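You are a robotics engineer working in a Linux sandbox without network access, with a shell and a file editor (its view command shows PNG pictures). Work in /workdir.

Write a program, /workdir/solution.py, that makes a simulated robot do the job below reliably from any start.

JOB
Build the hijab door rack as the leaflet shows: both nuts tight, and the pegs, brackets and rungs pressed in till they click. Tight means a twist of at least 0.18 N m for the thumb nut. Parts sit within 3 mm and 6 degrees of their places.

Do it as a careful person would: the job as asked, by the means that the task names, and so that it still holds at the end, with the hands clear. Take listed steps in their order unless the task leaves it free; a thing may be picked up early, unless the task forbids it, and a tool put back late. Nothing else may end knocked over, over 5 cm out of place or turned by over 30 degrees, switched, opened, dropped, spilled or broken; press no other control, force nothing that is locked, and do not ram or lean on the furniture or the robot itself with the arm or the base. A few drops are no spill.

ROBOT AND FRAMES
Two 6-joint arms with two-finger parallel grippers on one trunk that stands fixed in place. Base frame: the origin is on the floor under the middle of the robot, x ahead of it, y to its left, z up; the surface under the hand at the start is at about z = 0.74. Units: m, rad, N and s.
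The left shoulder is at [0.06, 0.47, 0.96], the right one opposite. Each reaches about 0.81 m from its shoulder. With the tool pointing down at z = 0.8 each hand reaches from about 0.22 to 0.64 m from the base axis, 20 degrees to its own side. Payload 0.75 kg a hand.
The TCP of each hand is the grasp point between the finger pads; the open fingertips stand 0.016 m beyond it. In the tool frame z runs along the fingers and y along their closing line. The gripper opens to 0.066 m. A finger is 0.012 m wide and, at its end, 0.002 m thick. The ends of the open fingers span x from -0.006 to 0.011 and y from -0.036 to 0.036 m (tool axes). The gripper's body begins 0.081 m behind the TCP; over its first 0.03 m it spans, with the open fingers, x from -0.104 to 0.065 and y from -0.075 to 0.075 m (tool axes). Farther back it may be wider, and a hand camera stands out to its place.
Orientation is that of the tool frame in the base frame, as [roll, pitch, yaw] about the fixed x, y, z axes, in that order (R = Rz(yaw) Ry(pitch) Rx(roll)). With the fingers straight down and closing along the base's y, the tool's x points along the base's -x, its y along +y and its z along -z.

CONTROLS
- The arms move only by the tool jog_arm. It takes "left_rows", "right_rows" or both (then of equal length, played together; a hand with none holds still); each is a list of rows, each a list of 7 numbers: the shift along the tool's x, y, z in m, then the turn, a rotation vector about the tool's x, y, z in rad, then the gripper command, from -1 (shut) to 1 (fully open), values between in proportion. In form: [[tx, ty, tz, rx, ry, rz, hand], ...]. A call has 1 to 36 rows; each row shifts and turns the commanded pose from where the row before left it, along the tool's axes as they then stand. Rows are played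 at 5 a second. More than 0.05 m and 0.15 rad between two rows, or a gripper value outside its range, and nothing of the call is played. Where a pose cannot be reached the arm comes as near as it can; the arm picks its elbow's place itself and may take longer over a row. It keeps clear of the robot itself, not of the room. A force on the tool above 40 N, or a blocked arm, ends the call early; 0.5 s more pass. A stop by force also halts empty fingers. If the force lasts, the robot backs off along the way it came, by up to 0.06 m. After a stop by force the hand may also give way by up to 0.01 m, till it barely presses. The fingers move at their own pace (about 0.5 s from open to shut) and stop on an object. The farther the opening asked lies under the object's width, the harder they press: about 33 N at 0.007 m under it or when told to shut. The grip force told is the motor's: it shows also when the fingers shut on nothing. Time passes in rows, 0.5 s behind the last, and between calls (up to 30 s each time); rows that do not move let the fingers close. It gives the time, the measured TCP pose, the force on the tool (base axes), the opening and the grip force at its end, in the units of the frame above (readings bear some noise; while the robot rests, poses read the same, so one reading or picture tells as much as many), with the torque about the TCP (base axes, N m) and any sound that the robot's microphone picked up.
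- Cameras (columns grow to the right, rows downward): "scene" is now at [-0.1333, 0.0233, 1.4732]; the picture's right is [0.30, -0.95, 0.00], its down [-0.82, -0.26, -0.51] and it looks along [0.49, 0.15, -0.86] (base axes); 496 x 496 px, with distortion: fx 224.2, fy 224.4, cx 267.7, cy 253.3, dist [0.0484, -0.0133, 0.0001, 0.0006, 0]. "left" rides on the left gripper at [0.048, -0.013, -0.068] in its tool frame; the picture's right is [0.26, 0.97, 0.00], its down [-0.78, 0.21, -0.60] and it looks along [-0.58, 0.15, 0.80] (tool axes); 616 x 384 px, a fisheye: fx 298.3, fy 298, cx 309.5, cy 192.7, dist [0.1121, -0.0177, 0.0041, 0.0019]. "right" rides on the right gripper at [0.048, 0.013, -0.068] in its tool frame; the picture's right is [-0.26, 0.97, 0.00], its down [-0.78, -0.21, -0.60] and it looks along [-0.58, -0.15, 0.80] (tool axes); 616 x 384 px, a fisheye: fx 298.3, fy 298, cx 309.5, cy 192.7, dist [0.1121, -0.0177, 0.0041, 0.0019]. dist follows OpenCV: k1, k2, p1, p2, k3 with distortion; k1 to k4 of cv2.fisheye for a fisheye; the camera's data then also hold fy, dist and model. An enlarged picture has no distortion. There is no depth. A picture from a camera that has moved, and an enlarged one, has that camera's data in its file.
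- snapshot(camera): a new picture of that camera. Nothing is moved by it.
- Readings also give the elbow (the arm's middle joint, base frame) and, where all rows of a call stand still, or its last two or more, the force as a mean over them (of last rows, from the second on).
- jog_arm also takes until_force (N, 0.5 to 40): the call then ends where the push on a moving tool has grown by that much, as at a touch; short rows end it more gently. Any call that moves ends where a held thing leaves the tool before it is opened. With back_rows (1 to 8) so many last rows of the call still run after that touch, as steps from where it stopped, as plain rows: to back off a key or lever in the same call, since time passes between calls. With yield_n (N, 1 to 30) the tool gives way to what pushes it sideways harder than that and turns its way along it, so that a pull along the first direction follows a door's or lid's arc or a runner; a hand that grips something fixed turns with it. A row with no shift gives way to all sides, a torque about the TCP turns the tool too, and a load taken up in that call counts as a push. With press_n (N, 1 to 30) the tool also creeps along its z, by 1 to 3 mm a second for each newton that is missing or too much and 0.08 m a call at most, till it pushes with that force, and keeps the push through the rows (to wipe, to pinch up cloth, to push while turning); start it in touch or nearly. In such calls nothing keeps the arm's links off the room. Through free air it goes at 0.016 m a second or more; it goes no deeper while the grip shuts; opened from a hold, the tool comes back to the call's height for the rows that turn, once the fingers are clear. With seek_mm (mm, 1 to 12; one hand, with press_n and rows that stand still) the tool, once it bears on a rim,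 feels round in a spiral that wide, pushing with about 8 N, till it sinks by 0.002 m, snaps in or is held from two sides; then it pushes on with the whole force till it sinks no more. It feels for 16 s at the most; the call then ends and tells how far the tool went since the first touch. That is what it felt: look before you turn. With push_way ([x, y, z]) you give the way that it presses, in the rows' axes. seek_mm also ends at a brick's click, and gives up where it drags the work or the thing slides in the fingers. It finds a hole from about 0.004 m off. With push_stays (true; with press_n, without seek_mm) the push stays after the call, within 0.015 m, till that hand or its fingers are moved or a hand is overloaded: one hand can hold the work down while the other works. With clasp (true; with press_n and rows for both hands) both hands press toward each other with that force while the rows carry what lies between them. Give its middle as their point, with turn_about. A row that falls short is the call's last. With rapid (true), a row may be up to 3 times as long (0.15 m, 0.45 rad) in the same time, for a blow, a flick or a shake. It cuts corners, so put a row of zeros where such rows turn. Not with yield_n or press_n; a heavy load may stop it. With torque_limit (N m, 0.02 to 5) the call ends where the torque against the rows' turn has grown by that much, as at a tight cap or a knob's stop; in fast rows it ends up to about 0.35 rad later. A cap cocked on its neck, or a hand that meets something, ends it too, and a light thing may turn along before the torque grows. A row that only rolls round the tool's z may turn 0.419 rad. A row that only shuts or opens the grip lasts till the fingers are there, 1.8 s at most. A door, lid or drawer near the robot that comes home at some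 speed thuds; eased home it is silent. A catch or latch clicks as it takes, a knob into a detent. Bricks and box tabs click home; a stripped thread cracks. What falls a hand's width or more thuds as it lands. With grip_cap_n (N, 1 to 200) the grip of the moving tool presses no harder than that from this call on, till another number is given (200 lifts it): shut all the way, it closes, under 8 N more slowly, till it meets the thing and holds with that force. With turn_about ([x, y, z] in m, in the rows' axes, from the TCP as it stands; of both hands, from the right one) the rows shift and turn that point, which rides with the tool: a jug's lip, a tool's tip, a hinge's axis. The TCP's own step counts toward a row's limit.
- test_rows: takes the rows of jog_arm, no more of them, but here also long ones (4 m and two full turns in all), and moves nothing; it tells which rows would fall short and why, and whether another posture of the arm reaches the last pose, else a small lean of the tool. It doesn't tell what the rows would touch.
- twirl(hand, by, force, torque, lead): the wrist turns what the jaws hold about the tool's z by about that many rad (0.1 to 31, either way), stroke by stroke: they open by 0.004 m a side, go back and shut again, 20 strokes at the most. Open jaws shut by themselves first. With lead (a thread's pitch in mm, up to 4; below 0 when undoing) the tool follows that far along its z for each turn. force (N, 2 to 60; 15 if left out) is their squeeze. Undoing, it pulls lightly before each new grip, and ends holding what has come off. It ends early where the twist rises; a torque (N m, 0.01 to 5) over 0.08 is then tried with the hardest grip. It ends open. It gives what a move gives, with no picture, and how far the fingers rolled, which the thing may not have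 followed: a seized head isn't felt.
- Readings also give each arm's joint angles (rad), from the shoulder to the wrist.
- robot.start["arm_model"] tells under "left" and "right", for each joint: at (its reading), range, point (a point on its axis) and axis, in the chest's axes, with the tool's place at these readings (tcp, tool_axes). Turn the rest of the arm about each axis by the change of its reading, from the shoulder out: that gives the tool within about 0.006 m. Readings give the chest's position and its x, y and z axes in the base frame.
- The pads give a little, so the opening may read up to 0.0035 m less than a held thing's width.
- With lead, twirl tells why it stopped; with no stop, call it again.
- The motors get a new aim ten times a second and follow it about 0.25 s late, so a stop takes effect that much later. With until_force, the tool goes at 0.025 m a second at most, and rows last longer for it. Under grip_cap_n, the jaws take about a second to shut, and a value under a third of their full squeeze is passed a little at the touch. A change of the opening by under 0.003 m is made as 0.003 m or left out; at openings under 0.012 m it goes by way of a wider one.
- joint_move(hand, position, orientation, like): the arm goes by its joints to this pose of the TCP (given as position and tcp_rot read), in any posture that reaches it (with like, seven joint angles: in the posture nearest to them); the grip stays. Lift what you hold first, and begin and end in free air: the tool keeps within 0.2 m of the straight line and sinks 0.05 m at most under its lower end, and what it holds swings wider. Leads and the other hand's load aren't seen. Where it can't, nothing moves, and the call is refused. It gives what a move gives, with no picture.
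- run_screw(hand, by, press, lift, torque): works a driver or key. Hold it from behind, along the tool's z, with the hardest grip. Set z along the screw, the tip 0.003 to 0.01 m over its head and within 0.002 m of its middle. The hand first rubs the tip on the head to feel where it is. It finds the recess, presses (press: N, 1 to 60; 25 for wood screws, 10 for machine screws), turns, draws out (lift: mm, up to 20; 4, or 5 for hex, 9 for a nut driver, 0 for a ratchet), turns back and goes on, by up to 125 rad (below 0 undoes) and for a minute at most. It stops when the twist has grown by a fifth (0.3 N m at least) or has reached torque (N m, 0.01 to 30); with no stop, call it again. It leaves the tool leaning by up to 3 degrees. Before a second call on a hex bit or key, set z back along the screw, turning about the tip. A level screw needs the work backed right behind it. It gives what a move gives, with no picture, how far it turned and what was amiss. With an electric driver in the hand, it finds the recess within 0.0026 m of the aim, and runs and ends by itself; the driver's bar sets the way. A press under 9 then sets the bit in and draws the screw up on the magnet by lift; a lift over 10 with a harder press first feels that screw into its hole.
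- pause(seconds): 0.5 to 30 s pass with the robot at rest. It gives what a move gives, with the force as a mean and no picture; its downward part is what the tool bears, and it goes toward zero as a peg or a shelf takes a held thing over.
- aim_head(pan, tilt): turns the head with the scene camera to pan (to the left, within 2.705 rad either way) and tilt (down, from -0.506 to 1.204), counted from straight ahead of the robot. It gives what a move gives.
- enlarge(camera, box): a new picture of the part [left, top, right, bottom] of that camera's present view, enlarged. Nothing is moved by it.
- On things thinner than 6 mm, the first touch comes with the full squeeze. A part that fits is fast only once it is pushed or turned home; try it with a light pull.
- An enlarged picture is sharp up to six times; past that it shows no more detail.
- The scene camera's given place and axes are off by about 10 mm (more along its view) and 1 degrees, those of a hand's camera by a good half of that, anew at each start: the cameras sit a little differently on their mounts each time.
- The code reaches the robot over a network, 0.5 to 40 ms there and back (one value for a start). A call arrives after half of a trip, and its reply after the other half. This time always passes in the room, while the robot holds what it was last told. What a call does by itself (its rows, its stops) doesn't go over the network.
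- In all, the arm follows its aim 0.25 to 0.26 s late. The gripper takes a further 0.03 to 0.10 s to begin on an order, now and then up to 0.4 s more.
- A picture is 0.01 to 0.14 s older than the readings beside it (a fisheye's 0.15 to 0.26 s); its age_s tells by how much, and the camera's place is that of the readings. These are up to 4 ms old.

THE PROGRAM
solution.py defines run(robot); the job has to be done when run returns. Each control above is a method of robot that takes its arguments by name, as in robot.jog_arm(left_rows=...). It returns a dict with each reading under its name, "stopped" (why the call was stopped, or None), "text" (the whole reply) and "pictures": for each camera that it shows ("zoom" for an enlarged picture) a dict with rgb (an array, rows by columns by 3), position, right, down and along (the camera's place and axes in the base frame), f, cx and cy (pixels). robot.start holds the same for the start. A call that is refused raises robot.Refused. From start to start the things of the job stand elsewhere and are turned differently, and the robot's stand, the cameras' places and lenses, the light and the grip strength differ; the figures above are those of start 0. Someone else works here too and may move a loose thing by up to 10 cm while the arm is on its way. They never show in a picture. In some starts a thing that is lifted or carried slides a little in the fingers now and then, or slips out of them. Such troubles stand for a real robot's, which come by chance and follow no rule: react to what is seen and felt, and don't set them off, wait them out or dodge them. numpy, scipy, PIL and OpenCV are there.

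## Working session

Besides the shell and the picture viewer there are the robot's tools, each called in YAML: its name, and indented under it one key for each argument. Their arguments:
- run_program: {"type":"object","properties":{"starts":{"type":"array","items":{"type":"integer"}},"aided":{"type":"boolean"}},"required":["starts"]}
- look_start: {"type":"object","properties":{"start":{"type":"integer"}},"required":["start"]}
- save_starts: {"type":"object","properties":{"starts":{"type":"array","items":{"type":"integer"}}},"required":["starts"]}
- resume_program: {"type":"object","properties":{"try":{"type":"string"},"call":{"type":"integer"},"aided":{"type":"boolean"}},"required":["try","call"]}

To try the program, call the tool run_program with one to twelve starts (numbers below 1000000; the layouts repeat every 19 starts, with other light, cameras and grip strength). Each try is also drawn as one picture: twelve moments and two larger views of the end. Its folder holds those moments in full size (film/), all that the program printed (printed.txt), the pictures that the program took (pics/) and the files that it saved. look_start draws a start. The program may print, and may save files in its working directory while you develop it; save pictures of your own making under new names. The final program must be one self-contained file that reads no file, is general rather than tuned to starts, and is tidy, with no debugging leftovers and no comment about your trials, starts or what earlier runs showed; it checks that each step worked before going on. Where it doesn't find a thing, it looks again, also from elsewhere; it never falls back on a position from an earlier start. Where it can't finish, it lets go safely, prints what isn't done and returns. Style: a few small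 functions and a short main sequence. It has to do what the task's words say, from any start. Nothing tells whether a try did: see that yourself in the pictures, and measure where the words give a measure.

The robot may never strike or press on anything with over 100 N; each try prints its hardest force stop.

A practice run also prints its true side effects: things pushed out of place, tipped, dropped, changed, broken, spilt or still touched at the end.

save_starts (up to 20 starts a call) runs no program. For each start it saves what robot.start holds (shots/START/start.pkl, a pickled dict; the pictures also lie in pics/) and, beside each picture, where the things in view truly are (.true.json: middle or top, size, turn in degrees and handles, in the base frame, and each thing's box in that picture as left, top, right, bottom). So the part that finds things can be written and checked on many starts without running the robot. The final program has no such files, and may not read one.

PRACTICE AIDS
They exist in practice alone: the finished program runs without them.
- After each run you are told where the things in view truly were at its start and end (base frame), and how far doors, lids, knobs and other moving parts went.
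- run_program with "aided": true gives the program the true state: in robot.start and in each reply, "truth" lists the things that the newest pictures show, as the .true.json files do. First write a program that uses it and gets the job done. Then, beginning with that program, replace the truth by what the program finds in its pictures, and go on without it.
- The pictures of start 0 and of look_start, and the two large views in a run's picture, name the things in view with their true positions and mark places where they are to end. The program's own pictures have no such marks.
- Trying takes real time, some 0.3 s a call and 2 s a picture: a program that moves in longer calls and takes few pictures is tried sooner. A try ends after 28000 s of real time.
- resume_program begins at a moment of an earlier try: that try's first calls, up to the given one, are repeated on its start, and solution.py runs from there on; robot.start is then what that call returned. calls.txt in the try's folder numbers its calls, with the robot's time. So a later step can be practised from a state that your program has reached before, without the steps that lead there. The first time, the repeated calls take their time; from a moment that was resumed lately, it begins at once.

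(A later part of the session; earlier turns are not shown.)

View /tmp/m.jpg

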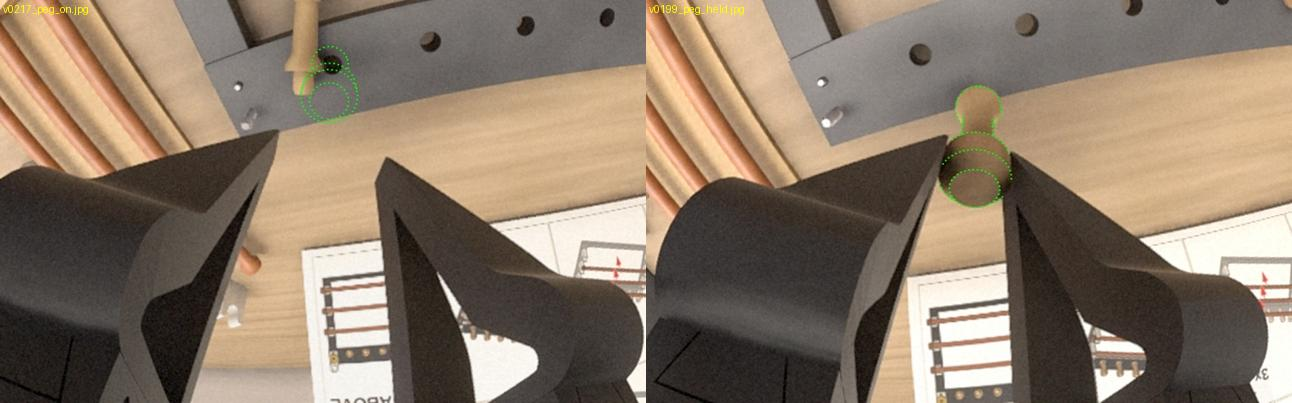

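```bash
cd /workdir && wc -l src/*.py dev/*.py build.py && cat build.py && cat src/a_core.py
```

```text
   310 src/a_core.py
   101 src/b_parts.py
   233 src/c_arm.py
    32 src/d_plan.py
    23 dev/base0.py
    13 dev/c1.py
    37 dev/c2.py
    35 dev/c3.py
    16 dev/c4.py
   294 dev/core.py
    45 dev/e1.py
    13 dev/e10.py
    28 dev/e2.py
    16 dev/e3.py
    36 dev/e4.py
    14 dev/e5.py
    22 dev/e6.py
    11 dev/e7.py
    62 dev/e8.py
    26 dev/e9.py
   189 dev/ecommon.py
    21 dev/g1.py
    23 dev/g2.py
    29 dev/g3.py
    47 dev/g4.py
    26 dev/g5.py
    33 dev/g6.py
    59 dev/g7.py
    99 dev/geo.py
    76 dev/harness.py
    23 dev/k1.py
    20 dev/k2.py
    21 dev/k3.py
    23 dev/logw.py
     2 dev/mkstate.py
    14 dev/mont.py
    14 dev/plot.py
     1 dev/state.py
    29 dev/t1.py
    19 dev/util.py
    10 build.py
  2145 total
"""python3 build.py [final | exp.py ...]"""
import sys,glob,re
a=sys.argv[1:]
s=''.join(open(f).read() for f in sorted(glob.glob('/workdir/src/*.py')))
if a==['final']:
    s=''.join(l for l in s.splitlines(True) if not l.rstrip().endswith('# DEV'))
else:
    s+=''.join('\n\n'+open(f).read() for f in a)+open('/workdir/dev/harness.py').read()
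compile(s,'solution.py','exec')
open('/workdir/solution.py','w').write(s)
from functools import lru_cache

import cv2
import numpy as np
from scipy.optimize import least_squares
from scipy.spatial import ConvexHull
from scipy.spatial.transform import Rotation

MM, DEG = 0.001, np.pi / 180


# ---------------------------------------------------------------- poses

def pose(position=(0, 0, 0), turn=(0, 0, 0)):
    """A 4 x 4 pose from a position and a rotation vector or matrix."""
    T = np.eye(4)
    T[:3, :3] = turn if np.ndim(turn) == 2 else cv2.Rodrigues(np.array(turn, float))[0]
    T[:3, 3] = position
    return T


def shift(x=0.0, y=0.0, z=0.0):
    return pose((x, y, z))


def spin(angle):
    return pose(turn=(0, 0, angle))


def pitch(angle):
    return pose(turn=(0, angle, 0))


def roll(angle):
    return pose(turn=(angle, 0, 0))


def up(T, height):
    return shift(z=height) @ T


def inv(T):
    return pose(-T[:3, :3].T @ T[:3, 3], T[:3, :3].T)


def apply(T, points):
    return np.asarray(points) @ T[:3, :3].T + T[:3, 3]


def rotvec(R):
    return Rotation.from_matrix(R).as_rotvec()


def twist(T):
    return np.r_[T[:3, 3], rotvec(T[:3, :3])]


def nudge(T, step):
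    return T @ pose(step[:3], step[3:])


def heading(T):
    return np.arctan2(T[1, 0], T[0, 0])


def unit(v):
    return v / (np.linalg.norm(v, axis=-1, keepdims=True) + 1e-12)


def wrap(angle, period=2 * np.pi):
    return (angle + period / 2) % period - period / 2


# ---------------------------------------------------------------- shapes

class Shape:
    """Edges (two ends and the normals of the two faces) and the convex solids that hide things."""

    def __init__(self, edges, solids):
        self.edges, self.solids = edges, solids

    def __add__(self, other):
        return Shape(np.concatenate([self.edges, other.edges]), self.solids + other.solids)

    def at(self, T):
        edges = self.edges @ T[:3, :3].T
        edges[:, :2] += T[:3, 3]
        return Shape(edges, [solid.at(T) for solid in self.solids])

    def dots(self, spacing=5 * MM):
        """Points spread along all edges."""
        lines = [np.linspace(a, b, int(np.linalg.norm(b - a) / spacing) + 2) for a, b in self.edges[:, :2]]
        return np.unique(np.concatenate(lines).round(3), axis=0)

    def outline(self, eye):
        """Which edges show from the eye: silhouettes, and creases that face it."""
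        a, b, n1, n2 = self.edges.transpose(1, 0, 2)
        sight = eye - (a + b) / 2
        front1, front2 = (sight * n1).sum(1) > 0, (sight * n2).sum(1) > 0
        return (front1 != front2) | (front1 & ((n1 * n2).sum(1) < 0.85))


class Solid:
    def __init__(self, corners, planes=None):
        self.corners = np.asarray(corners, float)
        if planes is None:
            planes = ConvexHull(self.corners).equations
            planes = planes[np.unique(planes.round(5), axis=0, return_index=True)[1]]
        self.planes = planes
        self.middle = self.corners.mean(0)
        self.radius = np.linalg.norm(self.corners - self.middle, axis=1).max()

    def at(self, T):
        return Solid(apply(T, self.corners), self.planes @ inv(T))

    def depth(self, points):
        """How far the points lie outside (roughly; below zero inside)."""
        return (points @ self.planes[:, :3].T + self.planes[:, 3]).max(1)

    def hides(self, eye, points, margin):
        rays = points - eye
        along = np.clip(rays @ (self.middle - eye) / (rays * rays).sum(1), 0, 1)
        near = np.linalg.norm(eye + along[:, None] * rays - self.middle, axis=1) < self.radius + 2 * abs(margin)
        if near.any():
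            slope = rays[near] @ self.planes[:, :3].T + 1e-12
            t = (margin - self.planes[:, :3] @ eye - self.planes[:, 3]) / slope
            near[near] = np.where(slope < 0, t, 0).max(1).clip(0) < np.where(slope > 0, t, 1).min(1).clip(None, 1)
        return near


def loft(rings, hole=False):
    """The body through stacked rings of points (counter-clockwise), or such a hole."""
    a = np.array(rings, float)
    b = np.roll(a, -1, 1)
    sides = unit(np.cross(b[1:] - a[:-1], a[1:] - b[:-1])) * (-1 if hole else 1)
    cap = np.broadcast_to(unit(np.cross(a[0], b[0]).sum(0)), (1, *a[0].shape))
    faces = np.concatenate([-cap, sides, cap])
    around = np.stack([a, b, faces[:-1], faces[1:]], 2)
    upright = np.stack([a[:-1], a[1:], np.roll(sides, 1, 1), sides], 2)
    if hole:
        return Shape(around[-1], [])
    edges = np.concatenate([around, upright]).reshape(-1, 4, 3)
    return Shape(edges, [Solid(np.concatenate(a[k:k + 2])) for k in range(len(a) - 1)])


def ring(outline, z):
    return np.c_[outline, np.full(len(outline), z)] * MM


def arc(x, y, radius, start=0, end=360, n=24):
    angles = np.linspace(start, end, n, endpoint=end - start < 360) * DEG
    return np.c_[x + radius * np.cos(angles), y + radius * np.sin(angles)]


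def lathe(profile, x=0, y=0, n=24, hole=False):
    return loft([ring(arc(x, y, r, n=n), z) for r, z in profile], hole)


def block(x, y, levels):
    """A body of stacked rectangles, each given as half length, half width and height (mm)."""
    return loft([ring([(x - a, y - b), (x + a, y - b), (x + a, y + b), (x - a, y + b)], z) for a, b, z in levels])


def union(shapes):
    """Shapes put together, without the edges along which their faces run on flush."""
    return sum(shapes[1:], shapes[0])


# ---------------------------------------------------------------- pictures

class View:
    """A picture with its lens and the camera's pose."""

    def __init__(self, picture, camera=None):
        self.rgb = np.asarray(picture['rgb'])
        self.image = cv2.GaussianBlur(self.rgb.astype(np.float32), (0, 0), 0.6)
        self.focal = np.array([picture['f'], picture.get('fy', picture['f'])])
        self.middle = np.array([picture['cx'], picture['cy']])
        self.dist = np.array(picture.get('dist', np.zeros(4)))
        self.fisheye = picture.get('model') == 'fisheye'
        axes = Rotation.from_matrix(np.array([picture[k] for k in ('right', 'down', 'along')]).T)
        self.told = pose(picture['position'], axes.as_matrix())
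        self.camera = self.told if camera is None else camera
        self.blinds, self.fields = [], {}

    def pixels(self, points):
        p = (points - self.camera[:3, 3]) @ self.camera[:3, :3]
        r = np.hypot(p[..., 0], p[..., 1]) + 1e-12
        t = np.arctan2(r, p[..., 2]) if self.fisheye else r / np.maximum(p[..., 2], 1e-6)
        k = self.dist if self.fisheye else (*self.dist[:2], 0, 0)
        t2 = np.minimum(t * t, 3)
        bent = t * (1 + t2 * (k[0] + t2 * (k[1] + t2 * (k[2] + t2 * k[3]))))
        return self.middle + self.focal * p[..., :2] * (bent / r)[..., None]

    def inside(self, uv, border=4):
        return ((uv > border) & (uv < np.array(self.rgb.shape[1::-1]) - 1 - border)).all(-1)

    def samples(self, shape, T, spacing=3.0):
        """Points and directions (in the shape's axes) along those of its edges that show."""
        eye = apply(inv(T), self.camera[:3, 3])
        index = np.flatnonzero(shape.outline(eye))
        a, b = shape.edges[index, 0], shape.edges[index, 1]
        nearest = a + (b - a) * np.clip(((eye - a) * (b - a)).sum(1) / ((b - a) ** 2).sum(1), 0.25, 0.75)[:, None]
        sight = nearest - eye
        length = np.linalg.norm(np.cross(b - a, sight), axis=1) / (sight ** 2).sum(1) * self.focal[0]
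        ends = np.cumsum(np.minimum(length, 600))
        marks = np.arange(spacing / 2, ends[-1], spacing)
        i = np.searchsorted(ends, marks)
        part = ((ends[i] - marks) / np.minimum(length[i], 600))[:, None]
        points = b[i] + (a[i] - b[i]) * part
        keep = self.inside(self.pixels(apply(T, points)))
        for solid in shape.solids:
            keep[keep] = ~solid.hides(eye, points[keep], -0.1 * MM)
        for solid, margin in self.blinds:
            keep[keep] = ~solid.hides(self.camera[:3, 3], apply(T, points[keep]), margin)
        self.last = index[i][keep], part[keep]  # DEV
        return points[keep], unit(b - a)[i][keep]

    def normals(self, points, directions):
        uv = self.pixels(points)
        along = unit(self.pixels(points + directions * 1e-5) - uv)
        return uv, along[:, ::-1] * [1, -1]

    def steps(self, uv, normals, reach):
        """Offsets and strengths of the steps in colour across each edge point."""
        offsets = np.arange(-reach - 1, reach + 1.01, 0.5)
        line = (uv[:, None] + offsets[:, None] * normals[:, None]).astype(np.float32)
        side = (normals[:, None, ::-1] * [1, -1]).astype(np.float32)
        profile = sum(cv2.remap(self.image, line + k * side, None, cv2.INTER_LINEAR,
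                                borderMode=cv2.BORDER_REPLICATE) for k in (-1, 0, 1)) / 3
        slope = np.linalg.norm(profile[:, 2:] - profile[:, :-2], axis=2)
        left, mid, right = slope[:, :-2], slope[:, 1:-1], slope[:, 2:]
        peak = (mid >= left) & (mid > right)
        fine = 0.25 * (left - right) / np.minimum(left - 2 * mid + right, -1e-9)
        faint = 0.05 * (profile[:, 2:-2].mean(2) + 25)
        return offsets[2:-2] + np.where(peak, fine, 0), np.where(peak, mid ** 2 / (mid ** 2 + faint ** 2), 0)

    def field(self, slack):
        """For 12 directions, how strong an edge across that direction is within slack pixels."""
        if slack not in self.fields:
            gx, gy = (cv2.Sobel(np.log(self.image + 25), -1, *d, scale=1 / 8) for d in ((1, 0), (0, 1)))
            xx, xy, yy = (cv2.GaussianBlur((a * b).sum(2), (0, 0), 1.0) for a, b in ((gx, gx), (gx, gy), (gy, gy)))
            power = np.hypot(xx - yy, 2 * xy)
            way, strength = np.arctan2(2 * xy, xx - yy), power / (power + 0.04 ** 2)
            disc = cv2.getStructuringElement(cv2.MORPH_ELLIPSE, (2 * slack - 1,) * 2)
            maps = [strength * np.exp(4 * (np.cos(way - k * np.pi / 6) - 1)).astype(np.float32) for k in range(12)]
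            self.fields[slack] = np.array([cv2.GaussianBlur(cv2.dilate(m, disc), (0, 0), slack / 2) for m in maps])
        return self.fields[slack]

    def rate(self, shape, T, moves, slack, count=120):
        """How well the shape's edges lie on the picture's after each of these small moves from T."""
        points, directions = self.samples(shape, T, 2.0)
        if len(points) < 8:
            return np.zeros(len(moves))
        pick = np.linspace(0, len(points) - 1, min(count, len(points))).astype(int)
        _, normals = self.normals(apply(T, points[pick]), directions[pick] @ T[:3, :3].T)
        way = np.round(np.arctan2(normals[:, 1], normals[:, 0]) * 12 / np.pi).astype(int) % 12
        poses = T @ moves
        uv = self.pixels(points[pick] @ poses[:, :3, :3].transpose(0, 2, 1) + poses[:, None, :3, 3])
        seen = self.inside(uv, 1)
        u, v = (np.round(uv) * seen[..., None]).astype(int).transpose(2, 0, 1)
        return np.where(seen, self.field(slack)[way, v, u], 0.2).mean(1)


def scatter(spread, count):
    """Small moves, spread at random as widely as given; the first is no move."""
    steps = np.random.default_rng(0).normal(size=(count, 6)) * spread
    steps[0] = 0
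    moves = np.tile(np.eye(4), (count, 1, 1))
    moves[:, :3, :3], moves[:, :3, 3] = Rotation.from_rotvec(steps[:, 3:]).as_matrix(), steps[:, :3]
    return moves


def fit(views, shape, T, spread, reaches=(6, 3, 1.5, 0.8), spacing=3.0):
    """Slide the shape's edges onto those of the pictures, from T and within about spread of it.

    Gives the pose, the share of the edges that found a match, and their number.
    """
    start, prior = T, np.diag(1 / np.square(spread))
    for reach in reaches:
        rows = []
        for view in views:
            points, directions = view.samples(shape, T, spacing)
            if len(points):
                uv, normals = view.normals(apply(T, points), directions @ T[:3, :3].T)
                moved = [view.pixels(apply(nudge(T, e), points)) - uv for e in np.eye(6) * 1e-6]
                jacobian = np.stack([(m * normals).sum(1) for m in moved], 1) / 1e-6
                rows.append((jacobian, *view.steps(uv, normals, np.ceil(2 * reach + 1))))
        if not rows:
            return start, 0.0, 0
        J, offsets, strengths = (np.concatenate(part) for part in zip(*rows))
        step, drift = np.zeros(6), twist(inv(start) @ T)
        for _ in range(6):
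            miss = offsets - (J @ step)[:, None]
            pull = strengths * np.exp(-0.5 * (miss / reach) ** 2)
            weight = pull.sum(1) / (pull.sum(1) + 0.25) / (2 * reach) ** 2
            residual = (pull * miss).sum(1) / (pull.sum(1) + 1e-9)
            step += np.linalg.solve(J.T * weight @ J + prior, J.T @ (weight * residual) - prior @ (drift + step))
        T = nudge(T, step)
    match = (strengths * np.exp(-0.5 * (offsets - (J @ step)[:, None]) ** 2)).max(1)
    fit.last = (J, residual, weight)  # DEV
    return T, float(match.mean()), len(match)


def locate(view, shape, T, spread, count=3000, slack=5, tries=6):
    """Fit the shape from the most promising of many guesses round T; the best fit wins."""
    moves = scatter(spread, count)
    order = np.argsort(-view.rate(shape, T, moves, slack))[:tries]
    fits = [fit([view], shape, T @ moves[i], spread, (slack, slack / 2, 1.5, 0.8)) for i in order]
    return max(fits, key=lambda found: found[1])
```

```bash
cd /workdir && cat src/b_parts.py && cat src/d_plan.py
```

```text
# ---------------------------------------------------------------- the kit and the gripper (sizes in mm)

TABLE = 0.74
BAR = 14
STUDS = [(-150, 118), (150, 118)]
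HOLES = [(x, 105) for x in range(-100, 101, 50)]
TABS = [(x, y) for y in (35, -30, -95) for x in (-150, 150)]


def frame_shape():
    def bar(x, y, a, b, top, seam):
        body = block(x, y, [(a, b, 0.5), (a, b, top)])
        return Shape(body.edges[~seam(body.edges[:, :2].mean(1) / MM)], body.solids)
    return union([block(0, 110, [(164, 25, 0.5), (164, 25, BAR)]),
                  bar(0, -127.4, 137, 7.5, 13.8, lambda middle: abs(middle[:, 0]) > 100)]
                 + [bar(x, -25, 13, 110, 13.6, lambda middle: middle[:, 1] > 60) for x in (-150, 150)]
                 + [lathe([(5, 0), (5, BAR)], x, y, hole=True) for x, y in HOLES]
                 + [lathe([(3, BAR), (3, 28.5), (2.1, 30)], x, y) for x, y in STUDS]
                 + [lathe([(2.5, BAR), (2.5, 17.4), (1.6, 19)], x, y - 17) for x, y in STUDS]
                 + [block(x, y, [(3.8, 6.8, BAR), (3.8, 6.8, 20), (2.3, 5.3, 22)]) for x, y in TABS])


def plate_shape():
    outline = np.r_[arc(9, -30, 3, -90, 0, 5), arc(3, 24, 9, 0, 90, 7),
                    arc(-3, 24, 9, 90, 180, 7), arc(-9, -30, 3, 180, 270, 5)]
    holes = [lathe([(r, 0), (r, 4)], 0, y, hole=True) for y, r in ((-26, 2.9), (-9, 3.5), (20, 7.2))]
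    return union([loft([ring(outline, 0), ring(outline, 4)])] + holes)


def bracket_shape():
    outline = np.r_[[(-13, 0), (13, 0), (13, 42), (9, 42), (6.2, 37.8)], arc(0, 32.3, 6.2, 0, -180, 9),
                    [(-6.2, 37.8), (-9, 42), (-13, 42)]]
    body = loft([ring(outline, -8), ring(outline, 8)]).at(pose(turn=[[0, 0, 1], [1, 0, 0], [0, 1, 0]]))
    blocks = [block(0, y, [(8, b, 0), (8, b, z)]) for y, b, z in ((0, 13, 26.1), (-9.6, 3.4, 37.8), (9.6, 3.4, 37.8))]
    return Shape(body.edges, union(blocks).solids)


def rung_shape():
    end = [(6, 158), (9, 163.5), (9, 168.4), (6, 172)]
    return lathe([(r, -z) for r, z in end[::-1]] + end).at(pitch(np.pi / 2))


@lru_cache(64)
def finger_shape(gap):
    """Both fingers, in the tool's axes."""
    edges, solids = [], []
    for side in (-1, 1):
        def point(x, z, out=0.0):
            return np.array([x - 0.6 - 0.0035 * z, side * (gap / 2 / MM + out + (16 - z) * 0.1024 + x * 0.016), z]) * MM
        lines = [((9, 15.8), (-0.9, 15.8)), ((9, 15.8), (18.56, -35)), ((-0.9, 15.8), (-20.77, -40)),
                 ((2.65, -1.93), (9.89, -40)), ((2.65, -1.93), (-10.98, -40)), ((9, 15.8, 1.52), (17.6, -29.92, 17.91))]
        edges += [[point(*a), point(*b), (1, 0, 0), (-1, 0, 0)] for a, b in lines]
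        tip = [point(x, 15.7, out) for x in (9, -0.87) for out in (0, 1.4)]
        knee = [point(x, -32, out) for x in (18.1, -17.9) for out in (0, 19)]
        root = [point(x, z, out) for x, z in ((29, -42), (31, -80), (-26, -55), (-26, -80)) for out in (0, 30)]
        solids += [Solid(tip + knee), Solid(knee + root)]
    return Shape(np.array(edges, float), solids)


def nut_shape():
    return union([lathe([(8.5, 0), (8.5, 1.5)]), lathe([(14.5, 1.5), (14.5, 11)], n=12),
                  lathe([(3.45, 0), (3.45, 11)], hole=True)])


def peg_shape():
    return lathe([(9, 0), (9, 2.5), (5.4, 8.3), (5.4, 32), (10.5, 36.8), (10.5, 45.8), (7, 50)]) + lathe([(4.5, -11), (4.5, 0)])


DOWN = pose(turn=np.diag([-1.0, 1.0, -1.0]))
BODY = union([block(-19.5, 0, [(84.5, 75, -200), (84.5, 75, -81)]), block(52, 0, [(14, 27, -85), (14, 27, -60)])])


def holds(points, yaws, leans, depth, across=3.4):
    """Tool poses that take a part at these points of it, so deep between the fingers (mm, degrees)."""
    return [shift(*np.multiply(point, MM)) @ spin(yaw * DEG) @ pitch(-lean * DEG) @ DOWN @ shift(-across * MM, 0, -depth * MM)
            for point in points for yaw in yaws for lean in leans]


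class Kind:
    """A kind of part: its shape, the ways to hold it, the turns that leave it alike, and how high over its seat it first touches."""

    def __init__(self, name, shape, grips, turns, touch):
        self.name, self.shape, self.grips, self.turns, self.touch = name, shape, grips, np.array(turns), touch * MM
        self.dots = shape.dots()

    def width(self, grip):
        return np.ptp(self.dots @ grip[:3, 1])


FRAME = frame_shape()
ROUND = [spin(k * 30 * DEG) for k in range(12)]
PLATE = Kind('plate', plate_shape(), holds([(0, -7, 2)], (90, -90), (0, 10, 20, 30), 12.5),
             [np.eye(4), shift(z=4 * MM) @ pitch(np.pi)], 16)
NUT = Kind('nut', nut_shape(), holds([(0, 0, 2.5)], (15,), (0,), 16, 0), ROUND, 12)
PEG = Kind('peg', peg_shape(), holds([(0, 0, 41)], (0,), (0, 10, 20, 35, 45, 55, -35, -45, -55), 11), ROUND, 11)
BRACKET = Kind('bracket', bracket_shape(), holds([(0, 0, 28)], (0,), range(-50, 51, 5), 11)
               + holds([(0, 0, 20)], (90,), range(-50, 51, 5), 11), [np.eye(4), spin(np.pi)], 8)
RUNG = Kind('rung', rung_shape(), holds([(x, 0, 0) for x in (0, -30, -60)], (0,), range(0, 46, 5), 12),
            [spin(a) @ roll(b * DEG) for a in (0, np.pi) for b in range(-180, 180, 10)], 14)


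# ---------------------------------------------------------------- choosing a grasp

def is_clear(T, opening, dots):
    """Whether the gripper at T keeps off the table and off these points."""
    near = apply(inv(T), dots)
    return all(apply(T, solid.corners)[:, 2].min() > TABLE + low and solid.depth(near).min() > margin
               for solids, low, margin in ((BODY.solids, 12 * MM, 6 * MM), (finger_shape(opening).solids, -1.5 * MM, MM))
               for solid in solids)


def choose(arm, kind, stops, dots, least=40):
    """The easiest grip that serves at each stop (a stack of poses to pick from): its strain, itself and the poses."""
    options, best = [], None
    for grip in kind.grips:
        strains = [arm.strain(poses @ grip) for poses in stops]
        options.append((sum(s.min() for s in strains), grip, strains))
    for bound, grip, strains in sorted(options, key=lambda option: option[0]):
        if bound >= least:
            break
        total, chosen, opening = 0, [], kind.width(grip) + 12 * MM
        for poses, strain in zip(stops, strains):
            usable = (i for i in np.argsort(strain) if total + strain[i] < least
                      and is_clear(poses[i] @ grip, opening, dots) and arm.reaches(poses[i] @ grip))
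            i = next(usable, None)
            if i is None:
                break
            total, chosen = total + strain[i], chosen + [poses[i]]
        else:
            best, least = (total, grip, *chosen), total
    return best
```

```bash
cd /workdir && cat src/c_arm.py
```

```text
# ---------------------------------------------------------------- an arm

OPEN = 0.066
TIP = np.array([3.4, 0, 15.8]) * MM
JOINTS = [0, 1, 3, 4, 5, 6]
SAG = np.array([[0, 0.25, -0.57, 0, 0, 0], [0, 2.7, 0, 1.8, 1.8, 0]]) * DEG
STIFFNESS = np.array([100, 280, 280, 25, 110, 10])
PLAY = np.array([[0.24, 0.2, 0.5, 0.17, 0.19, 0.38], [0, -1.05, 0, 0, 0, 0]]) * DEG


def difference(A, B):
    """The shift and the turn from pose A to pose B, in the base's axes."""
    return np.r_[B[:3, 3] - A[:3, 3], cv2.Rodrigues(B[:3, :3] @ A[:3, :3].T)[0].ravel()]


class Trouble(Exception):
    """A step went wrong, and may be tried again."""


class Arm:
    """One arm. Poses are true ones: the readings' errors are learnt from pictures and taken out."""

    def __init__(self, robot, hand):
        self.robot, self.hand = robot, hand
        model, chest = robot.start['arm_model'][hand], np.array(robot.start['chest position'])
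        self.rest, self.limits = np.array(model['at'])[JOINTS], np.array(model['range'])[JOINTS].T
        self.points, self.axes = np.array(model['point'])[JOINTS] + chest, unit(np.array(model['axis'])[JOINTS])
        self.screws = np.zeros((6, 4, 4))
        self.screws[:, :3, :3] = np.cross(np.eye(3), self.axes[:, None])
        self.screws[:, :3, 3] = np.cross(self.points, self.axes)
        self.tip = pose(model['tcp'] + chest, Rotation.from_matrix(np.array(model['tool_axes']).T).as_matrix())
        self.errors, self.base, self.offsets, self.sights = np.zeros(12), np.eye(4), np.zeros(6), []
        self.opening, self.way = OPEN, np.zeros(6)
        self.read(robot.start)
        self.mount = inv(self.tool) @ View(robot.start['pictures'][hand]).told

    def chain(self, q):
        """The tool's pose as it reads at these joint angles, and its Jacobian."""
        T, points, axes = np.eye(4), [], []
        for screw, point, axis, angle in zip(self.screws, self.points, self.axes, q - self.rest):
            points.append(T[:3, :3] @ point + T[:3, 3])
            axes.append(T[:3, :3] @ axis)
            T = T + T @ screw @ (np.sin(angle) * np.eye(4) + (1 - np.cos(angle)) * screw)
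        T = T @ self.tip
        return T, np.r_[np.cross(axes, T[:3, 3] - points).T, np.transpose(axes)]

    def unchain(self, goal, q):
        """Joint angles near q at which the tool reads as goal, or None."""
        for _ in range(40):
            T, J = self.chain(q)
            miss = difference(T, goal)
            if np.abs(miss).max() < 1e-6:
                return q
            step = np.linalg.solve(J.T @ J + 1e-5 * np.eye(6), J.T @ miss)
            q = q + step * min(1, 0.5 / np.abs(step).max())
            q[2] = max(q[2], 0.1)

    def solve(self, T, near=None):
        """The joint readings that bring the tool to the true pose T, or None."""
        q = self.unchain(inv(self.base) @ T, self.rest if near is None else near + self.offsets)
        if q is not None:
            q = wrap(q - self.offsets)
            if ((q > self.limits[0] + 0.08) & (q < self.limits[1] - 0.08)).all():
                return q

    def strain(self, poses):
        """How awkward each of these tool poses is: far out, close in, leaning or turned away."""
        wrists = poses[:, :3, 3] - 0.2 * poses[:, :3, 2] - apply(self.base, self.points[1])
        out, far = np.linalg.norm(wrists[:, :2], axis=1), np.linalg.norm(wrists, axis=1)
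        lean = np.arccos(np.clip(-poses[:, 2, 2], -1, 1))
        turned = wrap(np.arctan2(-poses[:, 1, 0], -poses[:, 0, 0]) - np.arctan2(wrists[:, 1], wrists[:, 0]))
        return (np.where(far > 0.596, np.inf, (np.maximum(far - 0.555, 0) / 0.02) ** 2) + (np.maximum(0.28 - out, 0) / 0.06) ** 2
                + (lean / 0.4) ** 2 + (poses[:, 2, 1] / 0.25) ** 2 + (turned / 1.5) ** 2)

    def reaches(self, T):
        postures = [self.solve(up(T, height)) for height in (0, 0.07)]
        return all(q is not None and q[4] > 0.3 for q in postures)

    def read(self, reply):
        self.reply = {key.replace(self.hand + '_', ''): value for key, value in reply.items()}
        told = pose(self.reply['position'], Rotation.from_euler('xyz', self.reply['tcp_rot']).as_matrix())
        rough = np.array(self.reply['joint angles'])[JOINTS]
        fine = self.unchain(told, rough)
        self.q = fine if fine is not None and np.abs(fine - rough).max() < 0.02 else rough
        self.gap = self.reply['finger_gap']

    def place(self, q):
        return self.base @ self.chain(q + self.offsets)[0]

    @property
    def tool(self):
        return self.place(self.q)

    @property
    def goal(self):
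        return self.place(self.plan)

    def call(self, control, **options):
        self.read(getattr(self.robot, control)(**options))

    def jog(self, steps, **options):
        rows = [[*map(float, step), 2 * self.opening / OPEN - 1] for step in steps]
        self.call('jog_arm', **{self.hand + '_rows': rows}, **options)

    def aim(self, q):
        """The joint angles to ask for, so that the joints come to rest at q for all their sag and friction."""
        self.way = np.clip(0.8 * self.way + (q + self.bias - self.asked) / (0.3 * DEG), -1, 1)
        self.plan, self.asked, lever = q, q + self.bias, self.chain(q)[1][2]
        return self.asked + SAG[0] + SAG[1] * lever + (PLAY[0] + PLAY[1] * lever) * self.way + self.trim

    def posture(self, T, near=None):
        q = self.solve(T, near)
        if q is None:
            raise Trouble(f'the {self.hand} arm cannot reach there')
        return q

    def travel(self, T):
        """Go through free air to T, by the joints."""
        self.asked, self.bias, self.trim = self.q, np.zeros(6), np.zeros(6)
        self.lead = self.aim(self.posture(T))
        goal = self.chain(self.lead)[0]
        self.call('joint_move', hand=self.hand, position=goal[:3, 3].tolist(),
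                  orientation=Rotation.from_matrix(goal[:3, :3]).as_euler('xyz').tolist(),
                  like=np.insert(self.lead, 2, 0).tolist())
        self.go_on()

    def go_on(self):
        if self.reply['stopped']:
            raise Trouble(self.reply['stopped'])

    def follow(self, leads, **options):
        poses = [self.chain(q)[0] for q in [self.lead] + leads]
        steps = [twist(inv(a) @ b) for a, b in zip(poses, poses[1:])]
        self.lead = leads[-1]
        for k in range(0, len(steps), 36):
            self.jog(steps[k:k + 36], **options)
            self.go_on()

    def line(self, *goals, pace=0.025):
        """Go straight from goal to goal, turning as the joints allow."""
        leads = []
        for T in goals:
            first, last, start = self.plan, self.posture(T), self.goal[:3, 3]
            length = np.linalg.norm(T[:3, 3] - start)
            if length > 0.1:
                self.bias, self.trim = np.zeros(6), np.zeros(6)
            count = int(max(length / pace, np.linalg.norm(last - first) / 0.09)) + 1
            for part in np.arange(1, count + 1) / count:
                q = first + (last - first) * part
                waypoint = pose(start + (T[:3, 3] - start) * part, self.place(q)[:3, :3])
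                leads.append(self.aim(self.posture(waypoint, q)))
        self.follow(leads)

    def rise(self, height):
        """Go straight up from wherever a touch has left the tool, and take up the reckoning again."""
        count = int(height / 0.015) + 1
        self.jog([[*self.tool[2, :3] * height / count, 0, 0, 0]] * count)
        self.travel(self.tool)

    def press(self):
        """Bear straight down on what the shut fingertips touch, harder and harder, till it snaps in."""
        for force in range(8, 45, 5):
            T, J = self.chain(self.q + self.offsets)
            torques = J.T @ np.r_[0, 0, -force, np.cross(T[:3, :3] @ TIP, (0, 0, -force))]
            sunk = self.posture(up(self.goal, -self.miss(TIP)[2]), self.plan)
            self.follow([self.aim(sunk) + torques / STIFFNESS] * 2)
            note('press', force, self.reply['contact_force'], self.miss(TIP) / MM, apply(self.tool, TIP)[2] / MM)  # DEV
            if 'snap' in self.reply['text']:
                return True
            if np.linalg.norm(self.reply['contact_force']) > 34:
                break
        return False

    def miss(self, point):
        return apply(self.goal, point) - apply(self.tool, point)

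    def correct(self, point):
        """Let the wrist take out how far this point of the tool is off its goal, sideways."""
        T, J = self.chain(self.q + self.offsets)
        sway = (J[:3] + np.cross(J[3:].T, T[:3, :3] @ point).T)[:2, 3:5]
        step = np.linalg.solve(sway.T @ sway + 0.002 * np.eye(2), sway.T @ self.miss(point)[:2])
        step = np.clip(self.trim[3:5] + 0.85 * step, -1.5 * DEG, 1.5 * DEG) - self.trim[3:5]
        self.trim[3:5] += step
        self.follow([self.lead + np.r_[0, 0, 0, step, 0]])

    def settle(self, point, tolerance=0.6 * MM):
        """Bring this point of the tool to its goal: with the whole arm at first, then with the wrist."""
        for k in range(6):
            miss = self.miss(point)
            note('settle', miss / MM, self.trim[3:5] / DEG, (self.plan - self.q) / DEG)  # DEV
            if k < 2 and np.linalg.norm(miss) > 2 * MM:
                self.bias = self.bias + 0.8 * (self.plan - self.q)
                self.follow([self.aim(self.plan)])
            elif np.linalg.norm(miss[:2]) > tolerance:
                self.correct(point)
            else:
                return

    def grip(self, opening):
        self.opening = opening
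        self.jog([np.zeros(6)] * 2)

    def look(self):
        self.call('pause', seconds=0.5)
        view = View(self.robot.snapshot(camera=self.hand)['pictures'][self.hand], self.tool @ self.mount)
        view.blinds = [(solid.at(self.tool), MM) for solid in finger_shape(self.gap).solids]
        return view

    def find_mount(self, picture):
        """Where the camera truly sits on the hand, from the fingers' edges in its picture."""
        T, match, _ = locate(View(picture, self.mount), finger_shape(self.gap), np.eye(4),
                             [0.004] * 3 + [0.012] * 3, slack=8)
        self.mount = inv(T) @ self.mount
        return match

    def mounted(self, errors):
        return pose(self.points[0] + errors[:3], errors[3:6]) @ pose(-self.points[0])

    def learn(self, camera):
        """Refit the joints' offsets, knowing where the camera now truly is."""
        self.sights.append((self.q, camera @ inv(self.mount)))
        scatter_ = np.repeat([MM, 0.3 * DEG], 3)
        spread = np.r_[0.015, 0.015, 0.003, [0.008] * 3, [0.06] * 6]

        def misses(x):
            base = self.mounted(x)
            return np.r_[np.ravel([difference(base @ self.chain(q + x[6:])[0], T) / scatter_
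                                   for q, T in self.sights]), x / spread]
        x = least_squares(misses, self.errors, loss='soft_l1').x
        self.errors, self.base, self.offsets = x, self.mounted(x), x[6:]
        note('learn', x[:3] / MM, x[3:] / DEG, 'res', misses(x)[:-12].reshape(-1, 6).std(0))  # DEV
```

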